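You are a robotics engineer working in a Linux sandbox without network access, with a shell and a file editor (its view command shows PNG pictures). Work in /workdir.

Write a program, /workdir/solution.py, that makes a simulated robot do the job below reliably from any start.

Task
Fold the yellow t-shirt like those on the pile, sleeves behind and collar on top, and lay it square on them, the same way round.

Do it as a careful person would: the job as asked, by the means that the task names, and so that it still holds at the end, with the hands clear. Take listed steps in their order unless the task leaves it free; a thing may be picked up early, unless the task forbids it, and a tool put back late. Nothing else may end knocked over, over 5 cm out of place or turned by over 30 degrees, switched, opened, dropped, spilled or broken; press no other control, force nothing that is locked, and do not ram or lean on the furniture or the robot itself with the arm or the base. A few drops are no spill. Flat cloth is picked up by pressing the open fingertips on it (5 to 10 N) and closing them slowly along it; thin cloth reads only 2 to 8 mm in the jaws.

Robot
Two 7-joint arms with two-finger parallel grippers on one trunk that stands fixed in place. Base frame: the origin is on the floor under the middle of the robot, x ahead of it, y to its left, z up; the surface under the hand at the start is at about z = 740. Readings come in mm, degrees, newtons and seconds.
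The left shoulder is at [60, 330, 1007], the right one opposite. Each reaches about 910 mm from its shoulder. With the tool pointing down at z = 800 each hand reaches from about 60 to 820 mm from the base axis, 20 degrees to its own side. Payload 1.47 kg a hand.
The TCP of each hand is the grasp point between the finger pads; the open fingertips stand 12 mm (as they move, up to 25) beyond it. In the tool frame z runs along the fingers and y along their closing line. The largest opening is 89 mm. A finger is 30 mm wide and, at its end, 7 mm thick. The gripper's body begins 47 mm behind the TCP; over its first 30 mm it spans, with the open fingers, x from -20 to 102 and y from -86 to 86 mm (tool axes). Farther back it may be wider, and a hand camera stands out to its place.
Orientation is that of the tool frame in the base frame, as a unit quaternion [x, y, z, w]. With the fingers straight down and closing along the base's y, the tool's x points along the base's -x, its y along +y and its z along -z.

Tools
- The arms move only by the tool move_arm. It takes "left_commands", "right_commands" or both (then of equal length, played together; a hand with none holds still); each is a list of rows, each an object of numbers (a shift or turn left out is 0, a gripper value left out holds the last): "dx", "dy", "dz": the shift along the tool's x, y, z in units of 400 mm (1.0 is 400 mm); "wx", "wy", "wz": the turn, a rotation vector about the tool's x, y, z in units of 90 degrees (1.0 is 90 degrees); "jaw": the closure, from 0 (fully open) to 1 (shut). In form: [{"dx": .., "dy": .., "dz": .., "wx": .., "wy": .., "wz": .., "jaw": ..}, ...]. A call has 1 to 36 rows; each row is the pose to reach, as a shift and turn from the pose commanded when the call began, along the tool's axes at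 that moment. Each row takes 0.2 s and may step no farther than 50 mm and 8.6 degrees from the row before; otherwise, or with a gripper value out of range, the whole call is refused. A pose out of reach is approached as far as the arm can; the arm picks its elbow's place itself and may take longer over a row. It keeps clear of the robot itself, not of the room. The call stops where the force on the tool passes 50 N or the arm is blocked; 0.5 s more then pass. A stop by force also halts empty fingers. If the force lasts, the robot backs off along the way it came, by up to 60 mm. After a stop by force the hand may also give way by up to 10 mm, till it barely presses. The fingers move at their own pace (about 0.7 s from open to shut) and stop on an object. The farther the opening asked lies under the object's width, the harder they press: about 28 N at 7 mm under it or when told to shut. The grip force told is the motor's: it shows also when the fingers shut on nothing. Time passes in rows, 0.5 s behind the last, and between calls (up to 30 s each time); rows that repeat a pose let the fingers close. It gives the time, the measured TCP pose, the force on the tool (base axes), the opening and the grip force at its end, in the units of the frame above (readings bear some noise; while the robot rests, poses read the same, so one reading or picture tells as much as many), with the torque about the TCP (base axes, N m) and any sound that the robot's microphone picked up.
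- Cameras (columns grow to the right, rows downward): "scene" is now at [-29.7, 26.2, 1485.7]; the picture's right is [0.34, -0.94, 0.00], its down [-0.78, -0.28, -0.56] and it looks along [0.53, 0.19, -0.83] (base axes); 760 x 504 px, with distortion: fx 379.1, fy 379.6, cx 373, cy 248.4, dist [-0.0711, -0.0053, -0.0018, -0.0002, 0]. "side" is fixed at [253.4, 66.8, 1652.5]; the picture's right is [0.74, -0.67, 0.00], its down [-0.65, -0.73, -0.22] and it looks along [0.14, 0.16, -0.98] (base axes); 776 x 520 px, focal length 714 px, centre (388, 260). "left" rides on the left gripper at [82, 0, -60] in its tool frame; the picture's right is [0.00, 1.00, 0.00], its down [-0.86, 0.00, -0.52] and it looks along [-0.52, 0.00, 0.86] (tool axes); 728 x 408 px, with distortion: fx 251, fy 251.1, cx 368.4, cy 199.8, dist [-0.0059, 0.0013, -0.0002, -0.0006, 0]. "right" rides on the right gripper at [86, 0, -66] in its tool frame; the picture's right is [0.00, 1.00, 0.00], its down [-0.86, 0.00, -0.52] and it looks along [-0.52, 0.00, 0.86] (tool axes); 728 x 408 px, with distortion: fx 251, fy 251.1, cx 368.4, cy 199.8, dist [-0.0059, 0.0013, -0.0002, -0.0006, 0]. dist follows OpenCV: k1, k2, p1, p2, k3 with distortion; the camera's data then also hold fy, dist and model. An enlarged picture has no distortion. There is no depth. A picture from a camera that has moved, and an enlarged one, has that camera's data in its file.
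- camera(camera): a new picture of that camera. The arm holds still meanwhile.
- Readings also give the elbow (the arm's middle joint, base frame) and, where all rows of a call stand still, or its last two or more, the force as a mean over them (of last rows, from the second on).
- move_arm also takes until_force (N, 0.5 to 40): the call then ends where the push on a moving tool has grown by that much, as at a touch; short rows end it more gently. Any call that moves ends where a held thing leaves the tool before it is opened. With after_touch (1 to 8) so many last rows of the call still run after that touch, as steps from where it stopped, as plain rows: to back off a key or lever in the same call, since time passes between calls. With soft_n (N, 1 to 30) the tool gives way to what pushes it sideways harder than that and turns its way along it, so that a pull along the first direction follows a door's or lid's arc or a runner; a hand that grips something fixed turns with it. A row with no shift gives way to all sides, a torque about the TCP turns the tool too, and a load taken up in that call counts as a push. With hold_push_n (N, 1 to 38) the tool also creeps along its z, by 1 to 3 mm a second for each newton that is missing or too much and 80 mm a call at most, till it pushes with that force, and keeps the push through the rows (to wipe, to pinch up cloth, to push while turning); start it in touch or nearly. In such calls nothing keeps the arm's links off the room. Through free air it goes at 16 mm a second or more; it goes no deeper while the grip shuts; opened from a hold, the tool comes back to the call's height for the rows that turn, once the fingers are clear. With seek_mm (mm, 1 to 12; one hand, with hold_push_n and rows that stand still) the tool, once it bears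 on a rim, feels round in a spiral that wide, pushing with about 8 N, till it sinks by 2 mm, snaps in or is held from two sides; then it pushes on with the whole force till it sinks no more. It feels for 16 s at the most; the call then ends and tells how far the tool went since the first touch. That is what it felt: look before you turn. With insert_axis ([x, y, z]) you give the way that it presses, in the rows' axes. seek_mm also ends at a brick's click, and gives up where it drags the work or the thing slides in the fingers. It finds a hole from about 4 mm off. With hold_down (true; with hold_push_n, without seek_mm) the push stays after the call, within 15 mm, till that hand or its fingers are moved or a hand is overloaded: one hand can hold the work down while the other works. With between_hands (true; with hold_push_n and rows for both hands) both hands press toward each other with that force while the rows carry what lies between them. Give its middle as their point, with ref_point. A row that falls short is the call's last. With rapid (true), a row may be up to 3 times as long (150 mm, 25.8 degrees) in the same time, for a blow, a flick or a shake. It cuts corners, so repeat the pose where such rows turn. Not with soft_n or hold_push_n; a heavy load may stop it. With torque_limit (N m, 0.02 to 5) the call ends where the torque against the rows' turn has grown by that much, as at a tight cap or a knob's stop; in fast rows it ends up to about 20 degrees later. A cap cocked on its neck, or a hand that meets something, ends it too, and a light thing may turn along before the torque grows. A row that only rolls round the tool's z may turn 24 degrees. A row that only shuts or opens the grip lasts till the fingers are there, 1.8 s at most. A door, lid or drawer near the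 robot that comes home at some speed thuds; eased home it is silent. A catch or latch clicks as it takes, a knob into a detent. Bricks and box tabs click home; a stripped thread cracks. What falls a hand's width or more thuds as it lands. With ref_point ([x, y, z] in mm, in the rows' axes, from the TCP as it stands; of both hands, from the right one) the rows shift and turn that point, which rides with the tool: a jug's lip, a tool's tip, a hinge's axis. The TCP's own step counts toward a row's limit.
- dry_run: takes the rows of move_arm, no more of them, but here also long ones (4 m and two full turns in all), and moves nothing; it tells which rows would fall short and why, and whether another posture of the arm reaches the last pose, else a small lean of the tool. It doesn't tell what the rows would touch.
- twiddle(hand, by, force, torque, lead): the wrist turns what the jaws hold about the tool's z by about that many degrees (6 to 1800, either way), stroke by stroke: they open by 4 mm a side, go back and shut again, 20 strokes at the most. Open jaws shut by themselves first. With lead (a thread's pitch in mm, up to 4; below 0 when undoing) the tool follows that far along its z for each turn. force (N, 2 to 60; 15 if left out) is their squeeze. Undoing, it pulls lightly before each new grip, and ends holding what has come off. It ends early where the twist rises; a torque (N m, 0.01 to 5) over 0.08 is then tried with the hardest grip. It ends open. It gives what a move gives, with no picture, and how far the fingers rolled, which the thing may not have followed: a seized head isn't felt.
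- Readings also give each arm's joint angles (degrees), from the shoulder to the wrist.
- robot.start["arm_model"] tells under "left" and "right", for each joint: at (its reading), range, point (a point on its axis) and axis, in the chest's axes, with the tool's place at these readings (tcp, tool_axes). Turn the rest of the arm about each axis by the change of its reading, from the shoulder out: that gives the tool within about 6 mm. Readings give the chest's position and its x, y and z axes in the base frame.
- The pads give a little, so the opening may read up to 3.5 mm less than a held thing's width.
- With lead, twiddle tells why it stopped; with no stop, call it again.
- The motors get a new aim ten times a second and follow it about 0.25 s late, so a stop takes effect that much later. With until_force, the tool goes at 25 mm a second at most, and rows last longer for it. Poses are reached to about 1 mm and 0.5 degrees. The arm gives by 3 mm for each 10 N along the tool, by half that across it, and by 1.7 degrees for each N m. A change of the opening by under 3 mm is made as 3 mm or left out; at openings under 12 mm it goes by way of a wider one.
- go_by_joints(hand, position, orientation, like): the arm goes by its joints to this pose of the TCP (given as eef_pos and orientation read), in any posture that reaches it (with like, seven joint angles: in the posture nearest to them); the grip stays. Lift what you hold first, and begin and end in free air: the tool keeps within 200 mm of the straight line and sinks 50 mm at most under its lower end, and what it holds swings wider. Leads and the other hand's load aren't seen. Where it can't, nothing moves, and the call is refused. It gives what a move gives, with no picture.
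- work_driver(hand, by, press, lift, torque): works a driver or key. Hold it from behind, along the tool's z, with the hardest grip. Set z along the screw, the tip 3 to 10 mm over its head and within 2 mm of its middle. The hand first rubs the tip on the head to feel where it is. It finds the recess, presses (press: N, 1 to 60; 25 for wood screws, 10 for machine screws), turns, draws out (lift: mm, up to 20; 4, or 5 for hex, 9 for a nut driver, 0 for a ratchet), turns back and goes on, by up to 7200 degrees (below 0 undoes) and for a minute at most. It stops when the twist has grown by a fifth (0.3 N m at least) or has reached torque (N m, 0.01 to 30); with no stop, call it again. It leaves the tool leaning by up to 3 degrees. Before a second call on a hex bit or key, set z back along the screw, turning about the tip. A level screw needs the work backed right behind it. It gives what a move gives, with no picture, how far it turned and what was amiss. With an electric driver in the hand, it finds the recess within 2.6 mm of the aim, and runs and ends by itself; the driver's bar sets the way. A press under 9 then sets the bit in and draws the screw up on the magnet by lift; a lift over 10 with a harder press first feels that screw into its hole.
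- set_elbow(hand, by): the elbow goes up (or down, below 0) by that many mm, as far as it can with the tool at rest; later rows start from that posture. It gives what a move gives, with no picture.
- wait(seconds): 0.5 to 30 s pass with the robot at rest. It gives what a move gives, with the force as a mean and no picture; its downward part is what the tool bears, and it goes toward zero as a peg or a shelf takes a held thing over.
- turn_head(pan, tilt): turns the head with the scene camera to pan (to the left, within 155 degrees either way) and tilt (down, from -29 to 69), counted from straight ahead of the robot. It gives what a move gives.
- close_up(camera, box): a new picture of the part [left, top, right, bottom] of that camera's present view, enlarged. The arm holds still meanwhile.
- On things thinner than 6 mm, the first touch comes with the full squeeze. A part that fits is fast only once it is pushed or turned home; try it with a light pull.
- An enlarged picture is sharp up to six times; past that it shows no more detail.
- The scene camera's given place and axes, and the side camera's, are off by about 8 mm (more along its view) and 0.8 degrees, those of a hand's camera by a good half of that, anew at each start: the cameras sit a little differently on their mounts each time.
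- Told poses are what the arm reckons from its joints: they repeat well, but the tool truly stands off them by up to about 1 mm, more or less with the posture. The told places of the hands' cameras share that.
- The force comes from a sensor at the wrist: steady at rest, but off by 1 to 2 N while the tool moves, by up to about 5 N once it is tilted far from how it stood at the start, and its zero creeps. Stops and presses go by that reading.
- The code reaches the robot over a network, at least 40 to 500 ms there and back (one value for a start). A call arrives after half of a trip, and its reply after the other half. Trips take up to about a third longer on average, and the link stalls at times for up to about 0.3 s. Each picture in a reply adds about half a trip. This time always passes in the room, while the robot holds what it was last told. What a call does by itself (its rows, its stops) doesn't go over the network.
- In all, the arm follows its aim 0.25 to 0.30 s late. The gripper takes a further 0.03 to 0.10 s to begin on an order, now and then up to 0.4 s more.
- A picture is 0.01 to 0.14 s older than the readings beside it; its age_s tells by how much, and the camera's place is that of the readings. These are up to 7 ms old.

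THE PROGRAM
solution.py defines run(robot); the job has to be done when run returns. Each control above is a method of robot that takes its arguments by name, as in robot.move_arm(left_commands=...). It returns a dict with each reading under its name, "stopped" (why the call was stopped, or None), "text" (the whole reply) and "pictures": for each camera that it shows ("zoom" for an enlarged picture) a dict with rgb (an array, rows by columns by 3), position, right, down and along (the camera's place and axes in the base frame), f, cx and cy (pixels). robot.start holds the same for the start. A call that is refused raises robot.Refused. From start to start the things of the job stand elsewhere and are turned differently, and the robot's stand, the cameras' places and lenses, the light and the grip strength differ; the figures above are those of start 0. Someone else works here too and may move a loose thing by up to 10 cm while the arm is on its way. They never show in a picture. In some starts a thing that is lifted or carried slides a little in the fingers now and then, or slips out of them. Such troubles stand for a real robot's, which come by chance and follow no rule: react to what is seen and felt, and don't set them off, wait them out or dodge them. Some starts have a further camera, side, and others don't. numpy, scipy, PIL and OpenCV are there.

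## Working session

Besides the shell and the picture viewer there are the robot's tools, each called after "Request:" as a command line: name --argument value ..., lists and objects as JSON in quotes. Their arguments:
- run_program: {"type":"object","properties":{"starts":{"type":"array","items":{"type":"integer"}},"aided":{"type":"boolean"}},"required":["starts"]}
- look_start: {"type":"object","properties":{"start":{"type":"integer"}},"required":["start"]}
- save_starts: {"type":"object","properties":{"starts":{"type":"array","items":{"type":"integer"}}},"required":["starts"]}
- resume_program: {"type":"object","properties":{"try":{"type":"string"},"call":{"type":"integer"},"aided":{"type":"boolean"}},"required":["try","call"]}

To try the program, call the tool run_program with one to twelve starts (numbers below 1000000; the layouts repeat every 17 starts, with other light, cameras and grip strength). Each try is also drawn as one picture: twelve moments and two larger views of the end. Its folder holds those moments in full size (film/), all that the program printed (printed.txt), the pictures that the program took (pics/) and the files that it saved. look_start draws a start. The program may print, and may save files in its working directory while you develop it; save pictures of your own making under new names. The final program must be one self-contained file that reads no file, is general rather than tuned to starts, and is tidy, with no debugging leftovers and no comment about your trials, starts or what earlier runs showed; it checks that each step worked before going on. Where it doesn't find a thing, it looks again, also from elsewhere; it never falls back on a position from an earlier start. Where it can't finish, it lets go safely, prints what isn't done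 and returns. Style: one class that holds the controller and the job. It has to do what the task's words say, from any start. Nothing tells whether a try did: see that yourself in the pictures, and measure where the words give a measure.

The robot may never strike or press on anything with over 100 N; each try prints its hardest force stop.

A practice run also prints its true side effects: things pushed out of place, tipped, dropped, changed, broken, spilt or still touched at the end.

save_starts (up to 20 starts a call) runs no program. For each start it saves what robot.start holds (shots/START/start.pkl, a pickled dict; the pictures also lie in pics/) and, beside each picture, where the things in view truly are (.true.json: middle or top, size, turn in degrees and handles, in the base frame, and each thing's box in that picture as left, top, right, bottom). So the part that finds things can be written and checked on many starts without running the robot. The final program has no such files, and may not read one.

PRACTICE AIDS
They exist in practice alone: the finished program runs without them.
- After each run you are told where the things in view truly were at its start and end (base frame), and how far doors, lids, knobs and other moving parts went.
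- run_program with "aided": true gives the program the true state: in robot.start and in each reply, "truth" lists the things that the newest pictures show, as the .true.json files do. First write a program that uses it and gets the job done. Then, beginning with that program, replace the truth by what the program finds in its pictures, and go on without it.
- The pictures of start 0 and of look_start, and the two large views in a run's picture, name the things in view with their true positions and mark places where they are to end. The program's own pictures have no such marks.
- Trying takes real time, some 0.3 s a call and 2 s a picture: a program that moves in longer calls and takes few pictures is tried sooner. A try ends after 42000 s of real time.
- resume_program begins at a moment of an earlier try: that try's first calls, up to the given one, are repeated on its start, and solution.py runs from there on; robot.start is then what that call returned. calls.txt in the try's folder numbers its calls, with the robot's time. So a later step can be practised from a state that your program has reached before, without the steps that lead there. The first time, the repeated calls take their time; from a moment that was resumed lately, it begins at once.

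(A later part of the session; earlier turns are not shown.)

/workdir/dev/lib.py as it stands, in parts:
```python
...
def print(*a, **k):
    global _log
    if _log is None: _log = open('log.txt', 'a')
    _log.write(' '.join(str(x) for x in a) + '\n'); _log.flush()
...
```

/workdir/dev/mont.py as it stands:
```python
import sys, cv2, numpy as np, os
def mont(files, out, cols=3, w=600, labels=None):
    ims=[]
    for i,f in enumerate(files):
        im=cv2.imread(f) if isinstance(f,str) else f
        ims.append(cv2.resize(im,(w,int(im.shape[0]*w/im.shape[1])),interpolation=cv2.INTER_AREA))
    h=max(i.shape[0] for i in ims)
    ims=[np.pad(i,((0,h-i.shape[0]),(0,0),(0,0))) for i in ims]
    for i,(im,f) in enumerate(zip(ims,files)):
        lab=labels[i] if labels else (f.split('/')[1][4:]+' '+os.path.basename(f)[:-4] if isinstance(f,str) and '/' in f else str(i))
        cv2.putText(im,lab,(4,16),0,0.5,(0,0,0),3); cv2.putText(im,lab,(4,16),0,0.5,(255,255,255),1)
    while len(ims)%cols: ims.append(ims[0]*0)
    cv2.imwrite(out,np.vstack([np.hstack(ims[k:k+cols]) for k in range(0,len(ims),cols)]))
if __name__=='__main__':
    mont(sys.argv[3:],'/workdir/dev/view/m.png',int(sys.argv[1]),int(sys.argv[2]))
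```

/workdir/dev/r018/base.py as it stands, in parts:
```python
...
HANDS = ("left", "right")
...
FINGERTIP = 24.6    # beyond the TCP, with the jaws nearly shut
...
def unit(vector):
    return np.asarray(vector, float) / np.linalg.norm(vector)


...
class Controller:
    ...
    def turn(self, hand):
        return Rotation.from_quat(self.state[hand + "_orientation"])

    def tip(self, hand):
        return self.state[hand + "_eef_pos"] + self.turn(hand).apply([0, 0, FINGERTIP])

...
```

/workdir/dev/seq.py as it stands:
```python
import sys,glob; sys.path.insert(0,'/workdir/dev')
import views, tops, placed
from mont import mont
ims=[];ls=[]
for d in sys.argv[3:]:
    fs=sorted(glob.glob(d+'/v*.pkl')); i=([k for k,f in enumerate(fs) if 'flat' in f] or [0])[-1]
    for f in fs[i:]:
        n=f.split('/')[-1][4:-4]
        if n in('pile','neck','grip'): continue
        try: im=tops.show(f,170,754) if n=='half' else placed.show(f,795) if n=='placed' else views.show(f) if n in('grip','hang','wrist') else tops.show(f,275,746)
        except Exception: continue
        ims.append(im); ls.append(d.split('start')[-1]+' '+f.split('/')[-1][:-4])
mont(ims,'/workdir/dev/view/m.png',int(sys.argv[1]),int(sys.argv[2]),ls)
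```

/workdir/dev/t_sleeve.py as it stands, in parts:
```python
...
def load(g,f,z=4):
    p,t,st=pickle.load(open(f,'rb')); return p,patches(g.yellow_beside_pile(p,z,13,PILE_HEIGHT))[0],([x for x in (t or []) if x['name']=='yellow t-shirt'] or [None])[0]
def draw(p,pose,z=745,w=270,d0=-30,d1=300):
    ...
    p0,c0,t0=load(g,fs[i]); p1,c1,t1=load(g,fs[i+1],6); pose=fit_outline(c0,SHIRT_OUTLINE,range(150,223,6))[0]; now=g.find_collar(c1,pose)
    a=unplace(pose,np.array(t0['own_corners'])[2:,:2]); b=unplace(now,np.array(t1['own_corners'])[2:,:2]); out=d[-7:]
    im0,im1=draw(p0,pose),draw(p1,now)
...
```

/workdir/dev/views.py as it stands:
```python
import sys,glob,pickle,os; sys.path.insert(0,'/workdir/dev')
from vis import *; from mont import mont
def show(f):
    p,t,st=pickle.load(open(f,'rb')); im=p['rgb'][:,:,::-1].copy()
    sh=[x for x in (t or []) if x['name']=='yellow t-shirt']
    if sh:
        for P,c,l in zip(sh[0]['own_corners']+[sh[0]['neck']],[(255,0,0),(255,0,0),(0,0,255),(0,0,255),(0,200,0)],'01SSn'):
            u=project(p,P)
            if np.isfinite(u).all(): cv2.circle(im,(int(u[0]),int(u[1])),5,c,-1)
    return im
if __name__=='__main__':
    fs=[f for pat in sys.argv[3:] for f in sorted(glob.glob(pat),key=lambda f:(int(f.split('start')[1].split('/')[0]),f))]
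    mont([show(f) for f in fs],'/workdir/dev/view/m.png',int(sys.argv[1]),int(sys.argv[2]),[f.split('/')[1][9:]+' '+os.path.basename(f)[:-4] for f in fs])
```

```bash
cd /workdir; for f in runs/018_*/log.txt; do n=${f%/log.txt}; echo ${n##*start} $(awk '/move left|drawn/{p=1} p' $f | grep pinched | sed -e "s/ *pinched //; s/'left'/L/g; s/'right'/R/g; s/[{}: ]//g"); done; awk '/move left left/{p=1} p' runs/018_start52/log.txt | sed -n 30,75p | grep -v "view\|pile" | cut -c1-150; awk '/move right/{p=1} p' runs/018_start58/log.txt | head -5 | cut -c1-200;  grep -B12 "move right" runs/018_start58/log.txt | head -14 | cut -c1-200
```

```text
51 L(1.0,2.4),R(1.2,1.9) R(1.0,2.4),L(2.1,1.9) L(2.2,5.7),R(2.1,7.3) L(4.3,7.3),R(3.8,6.8)
52 L(1.2,2.3),R(1.0,0.0) L(1.1,2.3),R(1.0,0.0) L(1.2,2.3) L(1.9,1.3) L(2.6,4.3) R(2.7,2.9) L(1.4,5.6),R(1.3,4.0) L(3.0,5.9),R(1.4,2.3) L(1.1,2.3),R(1.1,2.0) R(1.2,2.9),L(3.0,2.3) L(3.2,3.6),R(1.6,3.2) L(6.1,7.6),R(5.1,7.6)
53 L(1.7,2.4),R(0.8,6.0) L(1.7,2.4),R(1.6,2.8) L(1.4,5.6),R(0.7,2.4) L(3.3,6.0) R(0.7,2.8),L(1.0,3.2) L(2.6,6.0),R(1.4,6.4) L(5.8,6.8),R(3.3,6.8)
55 L(1.4,5.6),R(-0.5,2.0) R(0.1,2.4),L(1.9,2.4) L(2.0,4.0),R(1.1,6.0) L(5.5,6.4),R(3.7,8.0)
57 L(1.4,5.8),R(0.3,2.6) R(0.9,6.4),L(1.6,2.9) L(2.0,3.8),R(2.3,3.8) L(7.7,8.3),R(4.1,8.0)
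58 L(0.9,2.3),R(1.2,4.4)
59 L(1.5,2.0),R(0.5,2.0) R(1.1,2.4),L(2.5,2.0) L(2.8,4.3),R(1.8,4.3) L(5.2,7.6),R(4.4,8.4)
61 L(1.3,2.3),R(1.0,0.0) L(1.0,2.3),R(1.0,1.7) R(1.0,4.1),L(3.0,3.5) L(2.5,4.9),R(1.8,4.1) L(5.2,8.4),R(5.6,6.7)
62 L(2.3,2.3),R(1.4,1.7) R(0.7,2.0),L(4.5,2.3) L(4.4,4.0),R(2.3,4.3) L(7.3,6.9),R(5.1,7.3)
64 L(1.7,1.5),R(1.0,2.0) R(1.2,2.4),L(2.0,2.4) L(2.6,4.3),R(2.4,3.6) L(5.9,7.1),R(4.9,8.0)
65 L(0.5,4.0),R(0.6,2.0) R(1.0,2.4),L(2.5,2.0) L(0.7,4.8),R(2.0,6.4) L(4.1,8.8),R(5.6,7.2)
67 L(0.7,2.3),R(1.4,1.7) R(1.4,2.3),L(4.6,0.8) L(2.6,2.1),R(2.6,3.6) L(6.4,6.7),R(6.2,7.6)
      r [ 328.2 -619.9  256.5] F [-0.1, -0.4, -0.2] gap 22.0 0.0 q [-18, -18, -25, 124, -8, 72, -20]
   collar [-6.  1.] [{'left': 237, 'right': 239}, {'left': 209, 'right': 205}, {'left': 153, 'right': 154}]
   move left left [-148.  400.] -36
   pinch {'left': (array([708.,  74.]), 12, array([ 1., -6.]))}
#49 move_arm rows 7 wall 10/1961 t=87.4
      l [708.3  73.6  12.8] F [-0.4, -0.3, 1.4] gap 24.5 0.1 q [10, 57, 17, 65, -11, 56, 37]
#50 move_arm rows 9 wall 63/2024 t=89.9
      l [709.2  71.6   1.8] F [-1.4, -0.2, 6.9] gap 2.3 24.6 q [10, 59, 17, 64, -10, 56, 36]
   pinched {'left': (1.2, 2.3)}
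#51 move_arm rows 4 wall 42/2066 t=91.3
      l [730.1 -32.9   8.4] F [-0.1, 0.4, 2.6] gap 2.3 25.3 q [18, 62, 16, 61, -12, 42, 43]
#52 move_arm rows 12 wall 57/2123 t=94.5
      l [329.7 498.8 259.5] F [-0.2, 0.0, 0.1] gap 22.3 0.1 q [-26, -32, -5, 136, -2, 75, -10]
      r [ 330.5 -619.3  260. ] F [0.2, -0.1, 0.1] gap 22.0 0.1 q [-18, -18, -25, 124, -7, 73, -21]
   collar [-7.  9.] [{'left': 218, 'right': 245}, {'left': 212, 'right': 206}, {'left': 84, 'right': 160}]
   move left left [-213.  136.] 3
   pinch {'left': (array([443.,  91.]), 2, array([ 0., -6.]))}
#54 move_arm rows 6 wall 11/2137 t=96.9
      l [439.3  94.    6.1] F [-0.1, 0.2, 0.0] gap 25.2 0.0 q [1, 17, 28, 136, -6, 27, 36]
#55 move_arm rows 9 wall 60/2197 t=99.3
      l [445.5  89.4   2.4] F [-0.9, 0.9, 5.9] gap 1.3 0.7 q [2, 18, 27, 136, -7, 25, 36]
#56 wait rows 0 wall 35/2232 t=100.5
   pinched {'left': (1.9, 1.3)}
#57 move_arm rows 8 wall 41/2273 t=102.9
      l [ 487.6 -119.9    8.5] F [-0.1, 0.4, 0.0] gap 0.0 20.5 q [26, 42, 23, 95, -17, 42, 57]
#58 move_arm rows 12 wall 36/2309 t=106.0
      l [330.6 500.3 261. ] F [-0.1, -0.3, 0.4] gap 22.0 0.1 q [-17, -32, -12, 136, -6, 76, -6]
      r [ 330.1 -619.9  260. ] F [0.1, -0.1, -0.6] gap 22.0 0.0 q [-18, -18, -25, 124, -8, 73, -20]
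   collar [-1. -0.] [{'left': 215, 'right': 246}, {'left': 208, 'right': 207}, {'left': 84, 'right': 161}]
   TROUBLE a side would not stay folded
#60 move_arm rows 5 wall 5/2316 t=108.2
      l [330.2 500.2 259.5] F [-0.5, 0.5, -0.2] gap 22.0 0.0 q [-17, -32, -11, 136, -7, 76, -6]
      r [ 329.8 -620.2  260. ] F [0.3, -0.5, 0.1] gap 22.0 0.1 q [-18, -18, -25, 124, -8, 72, -20]
   pinch {'left': (array([447.,  87.]), 294, array([0., 0.]))}
#62 move_arm rows 8 wall 10/2328 t=110.9
      l [448.4  86.8  16.5] F [-0.5, 0.1, 0.1] gap 24.8 0.0 q [19, 16, 13, 131, -7, 33, -29]
#63 move_arm rows 9 wall 66/2394 t=113.3
      l [450.1  87.3   2.7] F [-0.7, 1.9, 7.9] gap 4.3 3.1 q [20, 18, 12, 132, -8, 30, -28]
   move right right [152. 400.] 34
   move right left [248. 109.] -25
   pinch {'right': (array([ 659., -290.]), 357, array([0., 6.])), 'left': (array([ 364., -372.]), -42, array([ 38., -25.]))}
#71 move_arm rows 9 wall 8/3719 t=150.0 left hand out of reach, approached as far as the arm can: row 7 (row 7: the arm would meet the other arm; short by 24.0 mm and 2.0 degrees)
      l [ 364.2 -348.    94.9] F [0.8, -0.6, 1.0] gap 25.2 0.1 q [-78, -50, 139, 94, -6, 12, 48]
      r [394.9 109.6   5.1] F [-1.0, -1.5, 7.9] gap 4.4 2.9 q [25, 32, 32, 117, -54, 35, 68]
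#67 wait rows 0 wall 31/3578 t=137.8
   pinched {'left': (0.9, 2.3), 'right': (1.2, 4.4)}
#68 move_arm rows 10 wall 82/3661 t=141.5
      l [672.1 -98.4   7.2] F [-0.1, 0.5, 3.3] gap 2.3 27.5 q [28, 60, 9, 62, -2, 45, 30]
      r [ 377.6 -149.6    9.5] F [0.4, -0.3, 1.2] gap 2.1 27.8 q [-5, 7, 36, 147, -18, 32, 42]
#69 move_arm rows 12 wall 48/3709 t=145.6
      l [330.7 499.2 261.7] F [-0.1, -0.3, 0.1] gap 22.5 0.1 q [-12, -33, -16, 136, -9, 76, -3]
      r [ 329.7 -620.3  260. ] F [-0.1, -0.5, 0.0] gap 22.1 0.0 q [-31, -16, -14, 124, -4, 72, -24]
   pile (0.93, array([500.5, 227.8,  -0.5]))
   view 17 sides
   collar [-7. -3.] [{'left': 94, 'right': 249}, {'left': 89, 'right': 216}, {'left': 88, 'right': 161}]
   move right right [152. 400.] 34
   move right left [248. 109.] -25
```

```bash
cd /workdir; python3 dev/seq.py 7 270 runs/018_start{52,53,67,61,62,51}
```

```text
(no output)
```

View /workdir/dev/view/m.png

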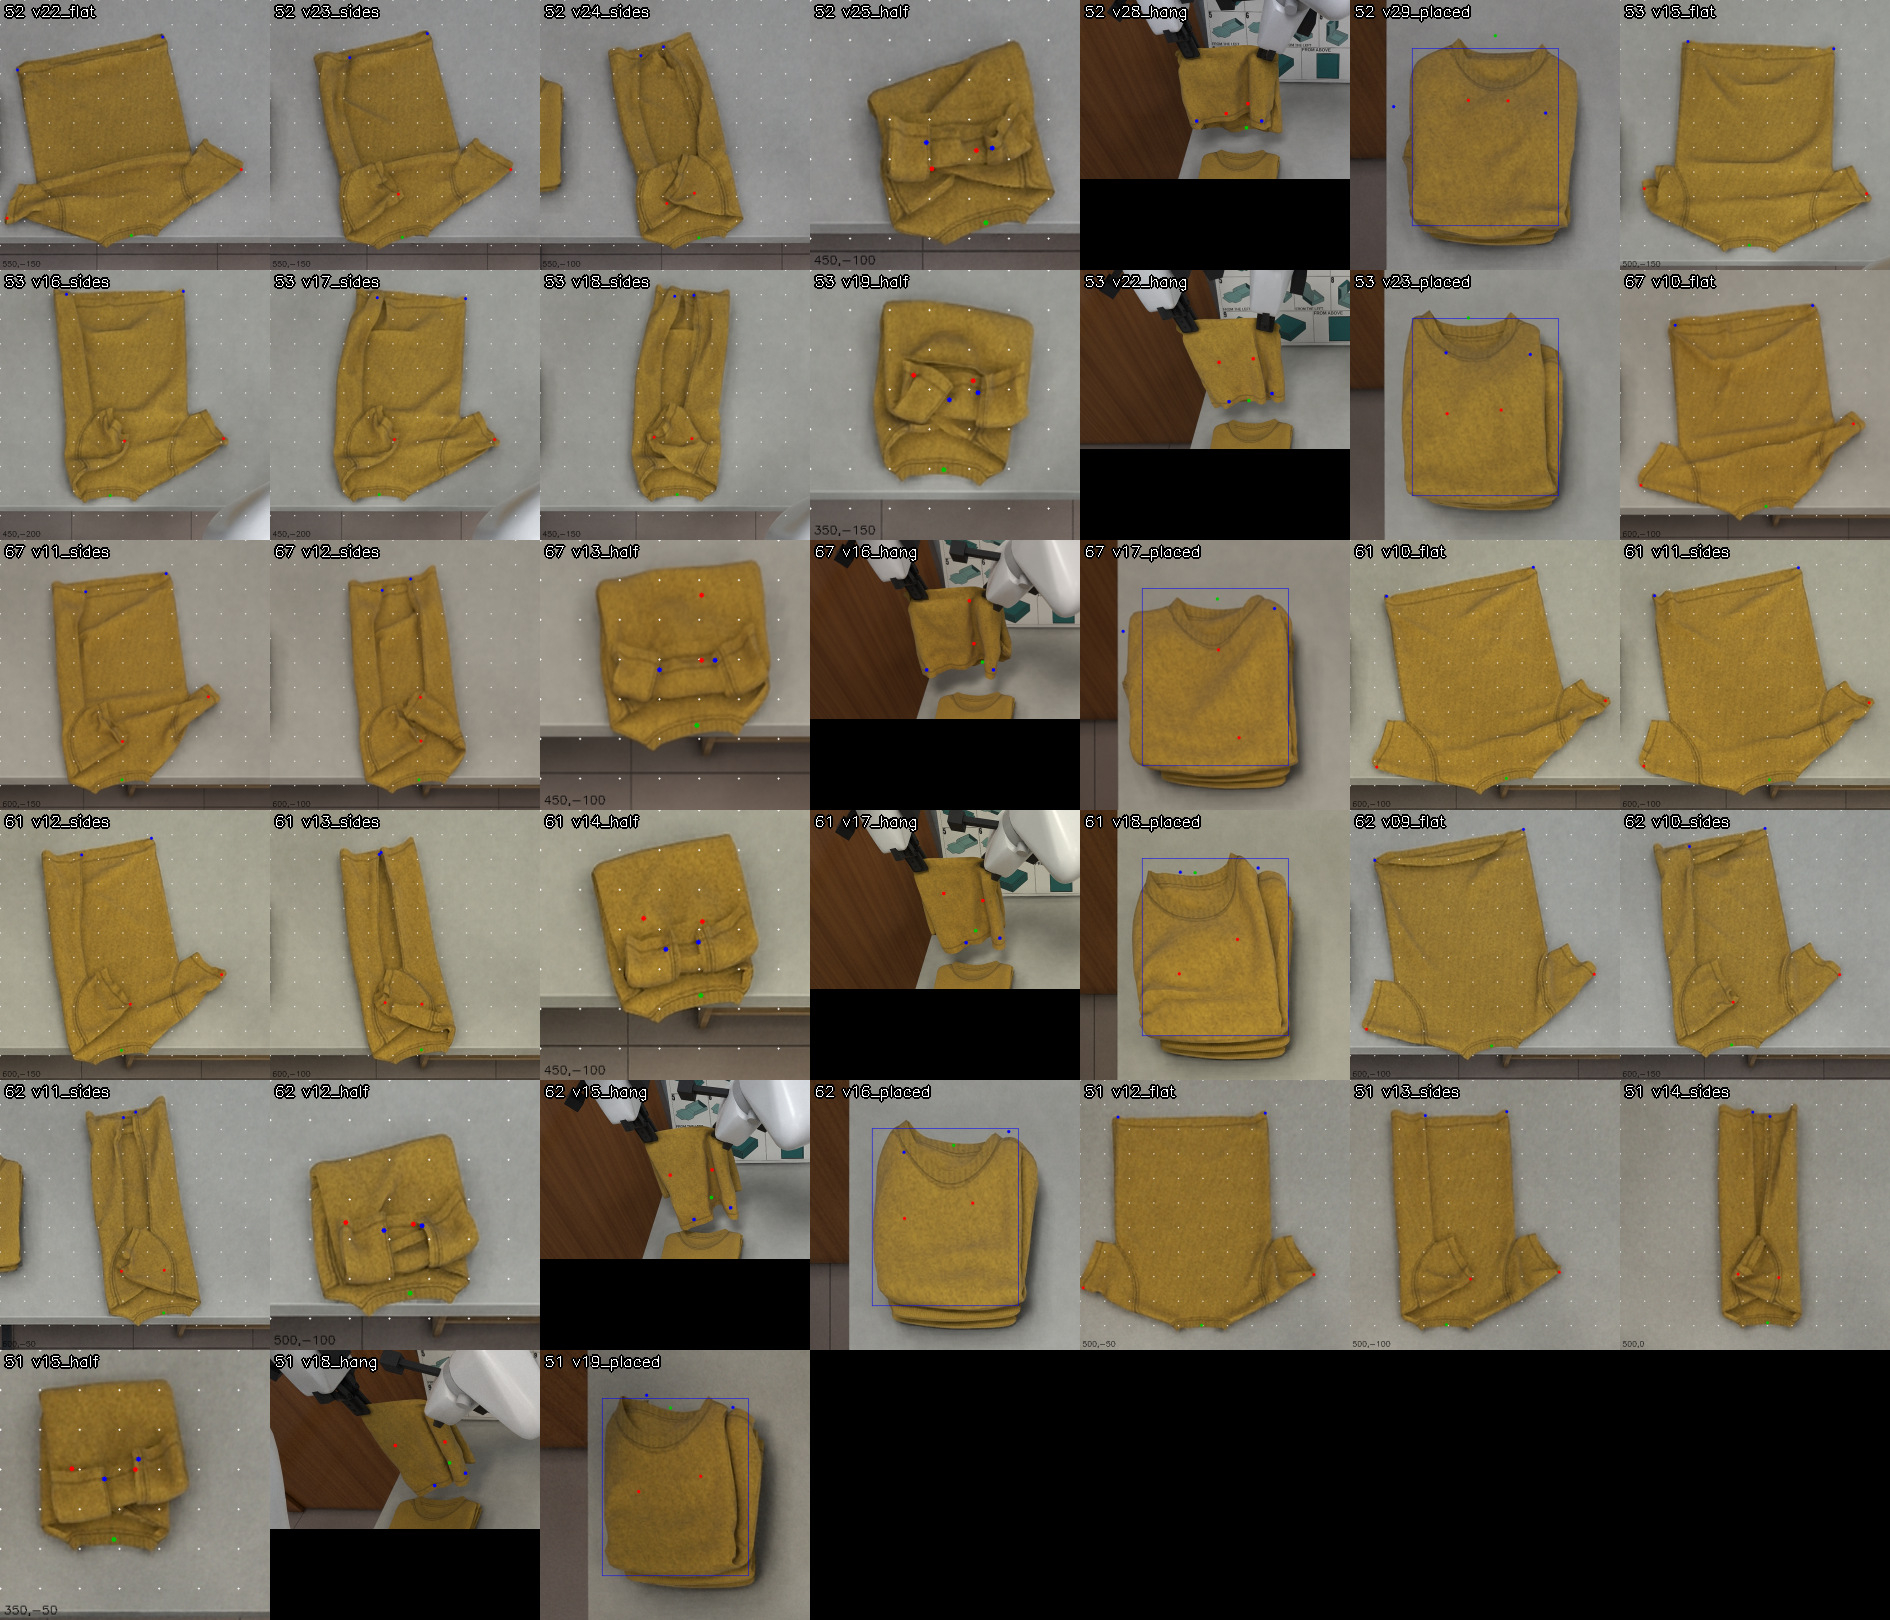

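```bash
cd /workdir; python3 dev/tops.py 6 320 290 'runs/018_start5[1-8]/v*flat.pkl' 'runs/018_start6[147]/v*flat.pkl'; for f in runs/018_*/log.txt; do grep -B14 "drawn" $f | grep -E "pinch \{|drawn" | sed -e 's/array//g' | cut -c1-130;  grep -B3 "drawn" $f | grep -v "drawn\|^--" | cut -c1-70; done; grep -h "flat \[" runs/018_start{52,53,67}/log.txt
```

```text
   drawn [([-243.,  103.]), ([244., 102.])]
#89 move_arm rows 14 wall 56/3959 t=165.7 STOP stopped in row 14 (left
      l [396.5 101.   15.2] F [0.5, -1.7, 0.3] gap 2.9 25.2 q [-2, 9, 
      r [ 490.  -377.    14.9] F [0.3, 1.9, 0.0] gap 2.3 23.9 q [-24, 
   drawn [([-232.,  109.]), ([167., 132.])]
   pinch {'left': (([380.,  29.]), -8, ([-1., -6.])), 'right': (([ 405., -382.]), 372, ([-1.,  6.]))}
   drawn [([-226.,  107.]), ([236., 112.])]
#44 move_arm rows 23 wall 86/2143 t=81.2 STOP stopped in row 8 (right 
      l [392.8  67.6  14.4] F [0.0, -1.3, 0.0] gap 2.0 27.7 q [-1, 13,
      r [ 425.2 -330.9   13.9] F [-0.1, 1.5, 0.5] gap 2.8 28.0 q [-9, 
#60 move_arm rows 13 wall 89/2883 t=116.0 STOP stopped in row 11 (righ
      l [368.8  64.   15.4] F [0.4, -1.3, -0.1] gap 2.4 28.3 q [-8, 11
      r [ 389.7 -397.5   14.8] F [0.1, 1.2, -0.1] gap 2.4 27.9 q [-13,
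   drawn [([-244.,  104.]), ([243., 103.])]
#45 move_arm rows 9 wall 108/2273 t=93.2 STOP stopped in row 9 (left h
      l [406.7 158.   15.7] F [-0.1, -1.8, -0.1] gap 1.9 21.4 q [-8, 6
      r [ 383.5 -329.1   15. ] F [0.4, 1.8, -0.3] gap 2.9 8.8 q [-1, -
   drawn [([-245.,  102.]), ([245., 101.])]
#62 move_arm rows 8 wall 56/3429 t=127.2
      l [388.9 106.4  14.5] F [-0.2, -1.5, 0.5] gap 2.3 27.8 q [19, 7,
      r [ 368.2 -382.7   14.4] F [0.2, 0.6, -0.1] gap 2.3 27.9 q [-3, 
   drawn [([-245.,  102.]), ([245., 102.])]
#44 move_arm rows 7 wall 67/1930 t=78.9
      l [423.1 138.5  15.7] F [-0.1, -1.0, -0.2] gap 2.0 27.3 q [-7, 9
      r [ 535.7 -338.6   14.2] F [0.1, 0.4, 0.0] gap 3.2 28.1 q [-18, 
   pinch {'left': (([397.,  77.]), -10, ([-1., -6.])), 'right': (([ 380., -348.]), 370, ([-1.,  6.]))}
   drawn [([-243.,  102.]), ([241., 102.])]
#42 move_arm rows 11 wall 97/1938 t=81.9 STOP stopped in row 11 (right
      l [390.5  91.1  14.9] F [0.2, -1.8, 0.3] gap 2.4 28.3 q [2, 9, 3
      r [ 388.1 -393.    14.7] F [-0.2, 1.5, 0.0] gap 2.8 28.3 q [-8, 
   pinch {'left': (([447., 122.]), 6, ([ 1., -6.])), 'right': (([ 623., -288.]), 386, ([-3.,  5.]))}
   drawn [([-244.,  103.]), ([244., 103.])]
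#42 move_arm rows 16 wall 151/1890 t=76.7 STOP stopped in row 16 (righ
      l [442.9 129.1  15.4] F [0.3, -2.0, 0.0] gap 2.1 28.1 q [2, 12, 
      r [ 573.5 -341.3   14.8] F [-0.7, 1.6, 0.3] gap 1.7 28.3 q [-20,
   flat [ 350. -166.  192.] 0.89 {'left': 233, 'right': 232}
   flat [ 342. -157.  191.] 0.97 {'left': 187, 'right': 233}
   flat [ 333. -141.  192.] 0.99 {'left': 231, 'right': 245}
   flat [ 290. -167.  181.] 0.82 {'left': 228, 'right': 148}
   flat [ 289. -184.  181.] 0.91 {'left': 241, 'right': 160}
   flat [ 269. -165.  182.] 0.97 {'left': 192, 'right': 214}
   flat [ 262. -139.  177.] 0.89 {'left': 217, 'right': 230}
   flat [ 409. -134.  196.] 0.88 {'left': 232, 'right': 203}
   flat [ 376. -119.  186.] 0.81 {'left': 241, 'right': 213}
```

View /workdir/dev/view/m.png

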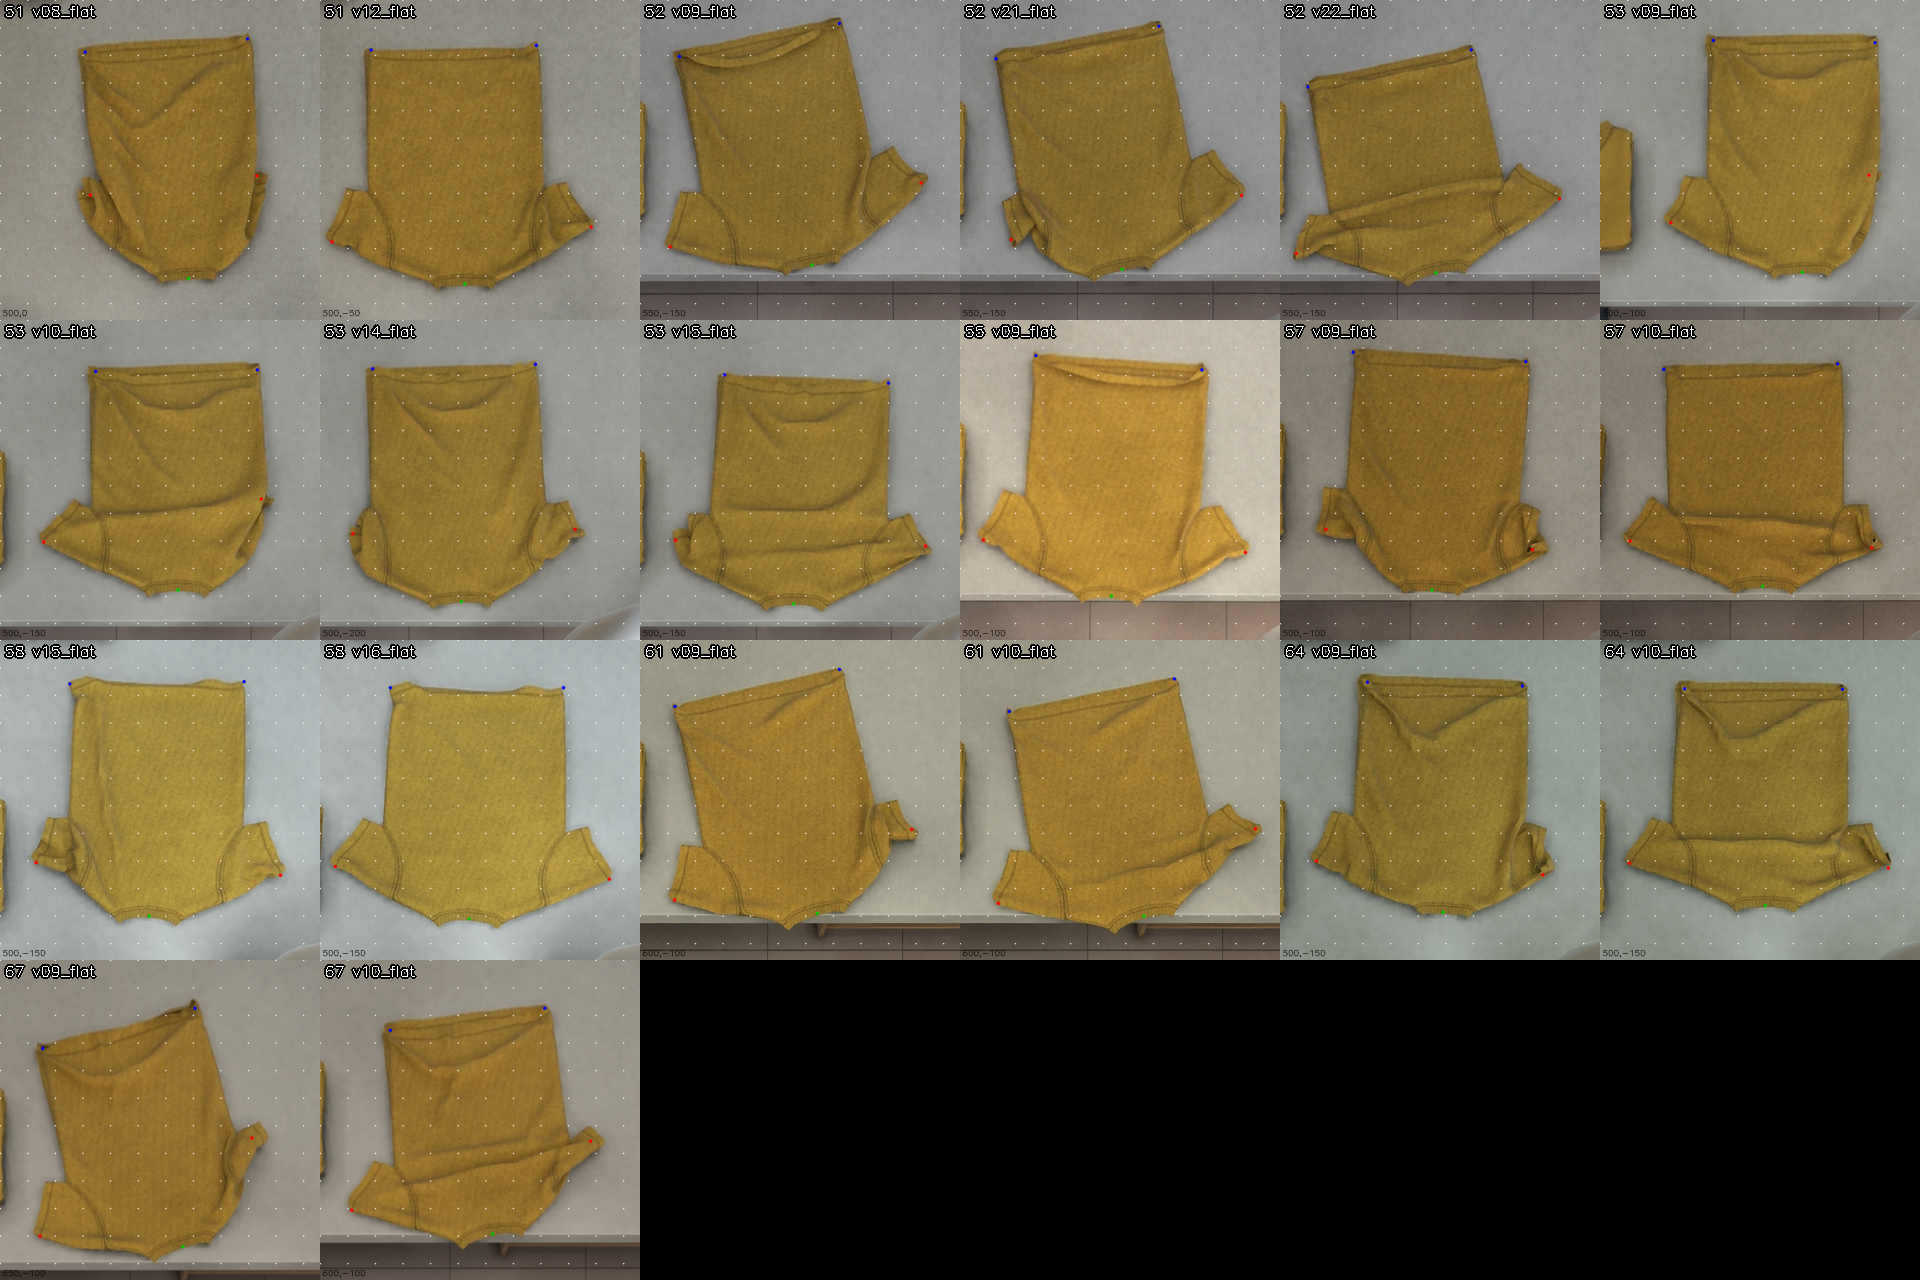

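```bash
cd /workdir; cat > dev/offs2.py <<'EOF'
import sys,glob,pickle; sys.path.insert(0,'/workdir/dev')
from base import *
np.set_printoptions(precision=0,suppress=True,linewidth=200,sign=' ')
def load(f):
    p,t,st=pickle.load(open(f,'rb')); sh=[x for x in t if x['name']=='yellow t-shirt'][0]
    tips={h:np.array(st[h+'_eef_pos'])+Rotation.from_quat(st[h+'_orientation']).apply([0,0,FINGERTIP]) for h in HANDS}
    return np.array(sh['neck']),np.array(sh['own_corners'][:2]),tips,t
for d in [x for p in sys.argv[1:] for x in sorted(glob.glob(p))]:
    try: fs={k:sorted(glob.glob(d+f'/v*{k}.pkl'))[-1] for k in('half','grip','pile','hang','placed')}
    except IndexError: continue
    out=[]
    for k in ('half','grip','pile','hang','placed'):
        n,h,tips,t=load(fs[k])
        if k=='half': tips=load(fs['grip'])[2]
        if k=='placed': tips=load(fs['hang'])[2]
        u=unit(tips['left']-tips['right']); m=(tips['left']+tips['right'])/2
        hs=sorted(((h-m)@u).round().astype(int).tolist())
        out.append(f"{k} n{(n-m)@u:4.0f} h{hs[0]:4d},{hs[1]:4d}"+(f" dz n{m[2]-n[2]:4.0f} h{sorted((m[2]-h[:,2]).round().astype(int).tolist())}" if k=='hang' else ''))
    print(d[-11:].replace('start',''),' | '.join(out))
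EOF
python3 dev/offs2.py 'runs/018_*' 'runs/016_*'
```

```text
018_51 half n   5 h -33,  11 | grip n   7 h -27,  10 | pile n   4 h -58,  25 | hang n   1 h -44,  34 dz n 187 h[189, 213] | placed n  26 h -53,  56
018_52 half n  19 h -21,  54 | grip n  20 h -21,  45 | pile n   3 h -62,  91 | hang n  11 h -42, 107 dz n 226 h[160, 166] | placed n   4 h -60, 132
018_53 half n -11 h -38,  -4 | grip n  -9 h -29,   0 | pile n  10 h -60,  41 | hang n   6 h -55,  39 dz n 212 h[177, 178] | placed n  13 h -64,  42
018_55 half n  10 h -25,  43 | grip n   7 h -25,  33 | pile n   1 h -35,  49 | hang n  -3 h -35,  42 dz n 188 h[179, 205] | placed n   4 h -45,  51
018_57 half n -13 h -38,  19 | grip n -10 h -31,  19 | pile n   7 h -44,  38 | hang n   6 h -31,  40 dz n 205 h[171, 185] | placed n  22 h -53,  54
018_59 half n -16 h -29,  36 | grip n -14 h -27,  32 | pile n -16 h -52,  70 | hang n -19 h -48,  76 dz n 201 h[192, 195] | placed n -11 h -52,  97
018_61 half n  -3 h -17,  25 | grip n   2 h -15,  26 | pile n  14 h -47,  33 | hang n   7 h -52,  28 dz n 186 h[196, 197] | placed n  34 h -45,  53
018_62 half n   4 h -30,  18 | grip n   4 h -28,  14 | pile n   1 h -62,  45 | hang n  -4 h -48,  45 dz n 178 h[196, 220] | placed n   6 h -62,  69
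018_64 half n  -0 h -18,  24 | grip n   2 h -12,  23 | pile n  -0 h -59,  43 | hang n  -1 h -61,  44 dz n 201 h[193, 200] | placed n  13 h -75,  48
018_65 half n   3 h -26,  19 | grip n   6 h -22,  17 | pile n   4 h -41,  49 | hang n   3 h -39,  48 dz n 207 h[175, 190] | placed n  13 h -48,  53
018_67 half n   2 h -31,  40 | grip n  -0 h -33,  27 | pile n  -6 h -67, 123 | hang n  -5 h -37, 118 dz n 194 h[183, 191] | placed n   6 h -66, 126
016_34 half n  14 h -24,  30 | grip n  16 h -21,  27 | pile n  11 h -45,  31 | hang n  -8 h -53,  33 dz n 195 h[176, 207] | placed n  27 h -43,  67
016_35 half n  -1 h  -7,  16 | grip n   1 h  -3,  16 | pile n   4 h -44,  42 | hang n  -3 h -42,  46 dz n 207 h[182, 189] | placed n  19 h -40,  67
016_36 half n -11 h -13,  21 | grip n  -9 h  -7,  23 | pile n  -5 h -29,  57 | hang n  -8 h -33,  56 dz n 201 h[190, 206] | placed n   8 h -32,  74
016_38 half n  11 h -31, -23 | grip n  10 h -29, -19 | pile n  14 h -63,  56 | hang n  11 h -56,  59 dz n 190 h[189, 213] | placed n  25 h -88,  59
016_41 half n  12 h -16,  15 | grip n  15 h -14,  14 | pile n  13 h -33,  32 | hang n  12 h -37,  32 dz n 190 h[203, 208] | placed n  25 h -36,  38
016_42 half n  32 h  -6,  60 | grip n  29 h -13,  52 | pile n  23 h -36,  25 | hang n  22 h -31,  37 dz n 190 h[173, 200] | placed n  42 h -33,  55
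016_43 half n  14 h   7,  25 | grip n  25 h  16,  30 | pile n  36 h -15,  38 | hang n  34 h -20,  35 dz n 195 h[184, 194] | placed n  52 h -25,  46
016_44 half n  -6 h -68,  18 | grip n  -5 h -69,  11 | pile n  -0 h -72,  95 | hang n  -8 h -51,  91 dz n 188 h[181, 212] | placed n  12 h-101, 114
016_45 half n  10 h  12, 102 | grip n  13 h  10,  93 | pile n   9 h -49,  92 | hang n   4 h -44,  85 dz n 193 h[191, 195] | placed n  19 h -50,  97
016_47 half n -12 h   4,  31 | grip n -10 h   3,  26 | pile n  -7 h -40,  50 | hang n  -8 h -44,  49 dz n 203 h[167, 181] | placed n  -2 h -55,  55
016_48 half n  -2 h -13,  25 | grip n   5 h  -7,  26 | pile n  17 h -53,  31 | hang n  17 h -52,  29 dz n 192 h[195, 201] | placed n  15 h -74,  38
016_50 half n  -8 h   9,  19 | grip n  -7 h   9,  17 | pile n -16 h -24,  57 | hang n -19 h -28,  72 dz n 182 h[181, 214] | placed n   2 h -27,  88
```

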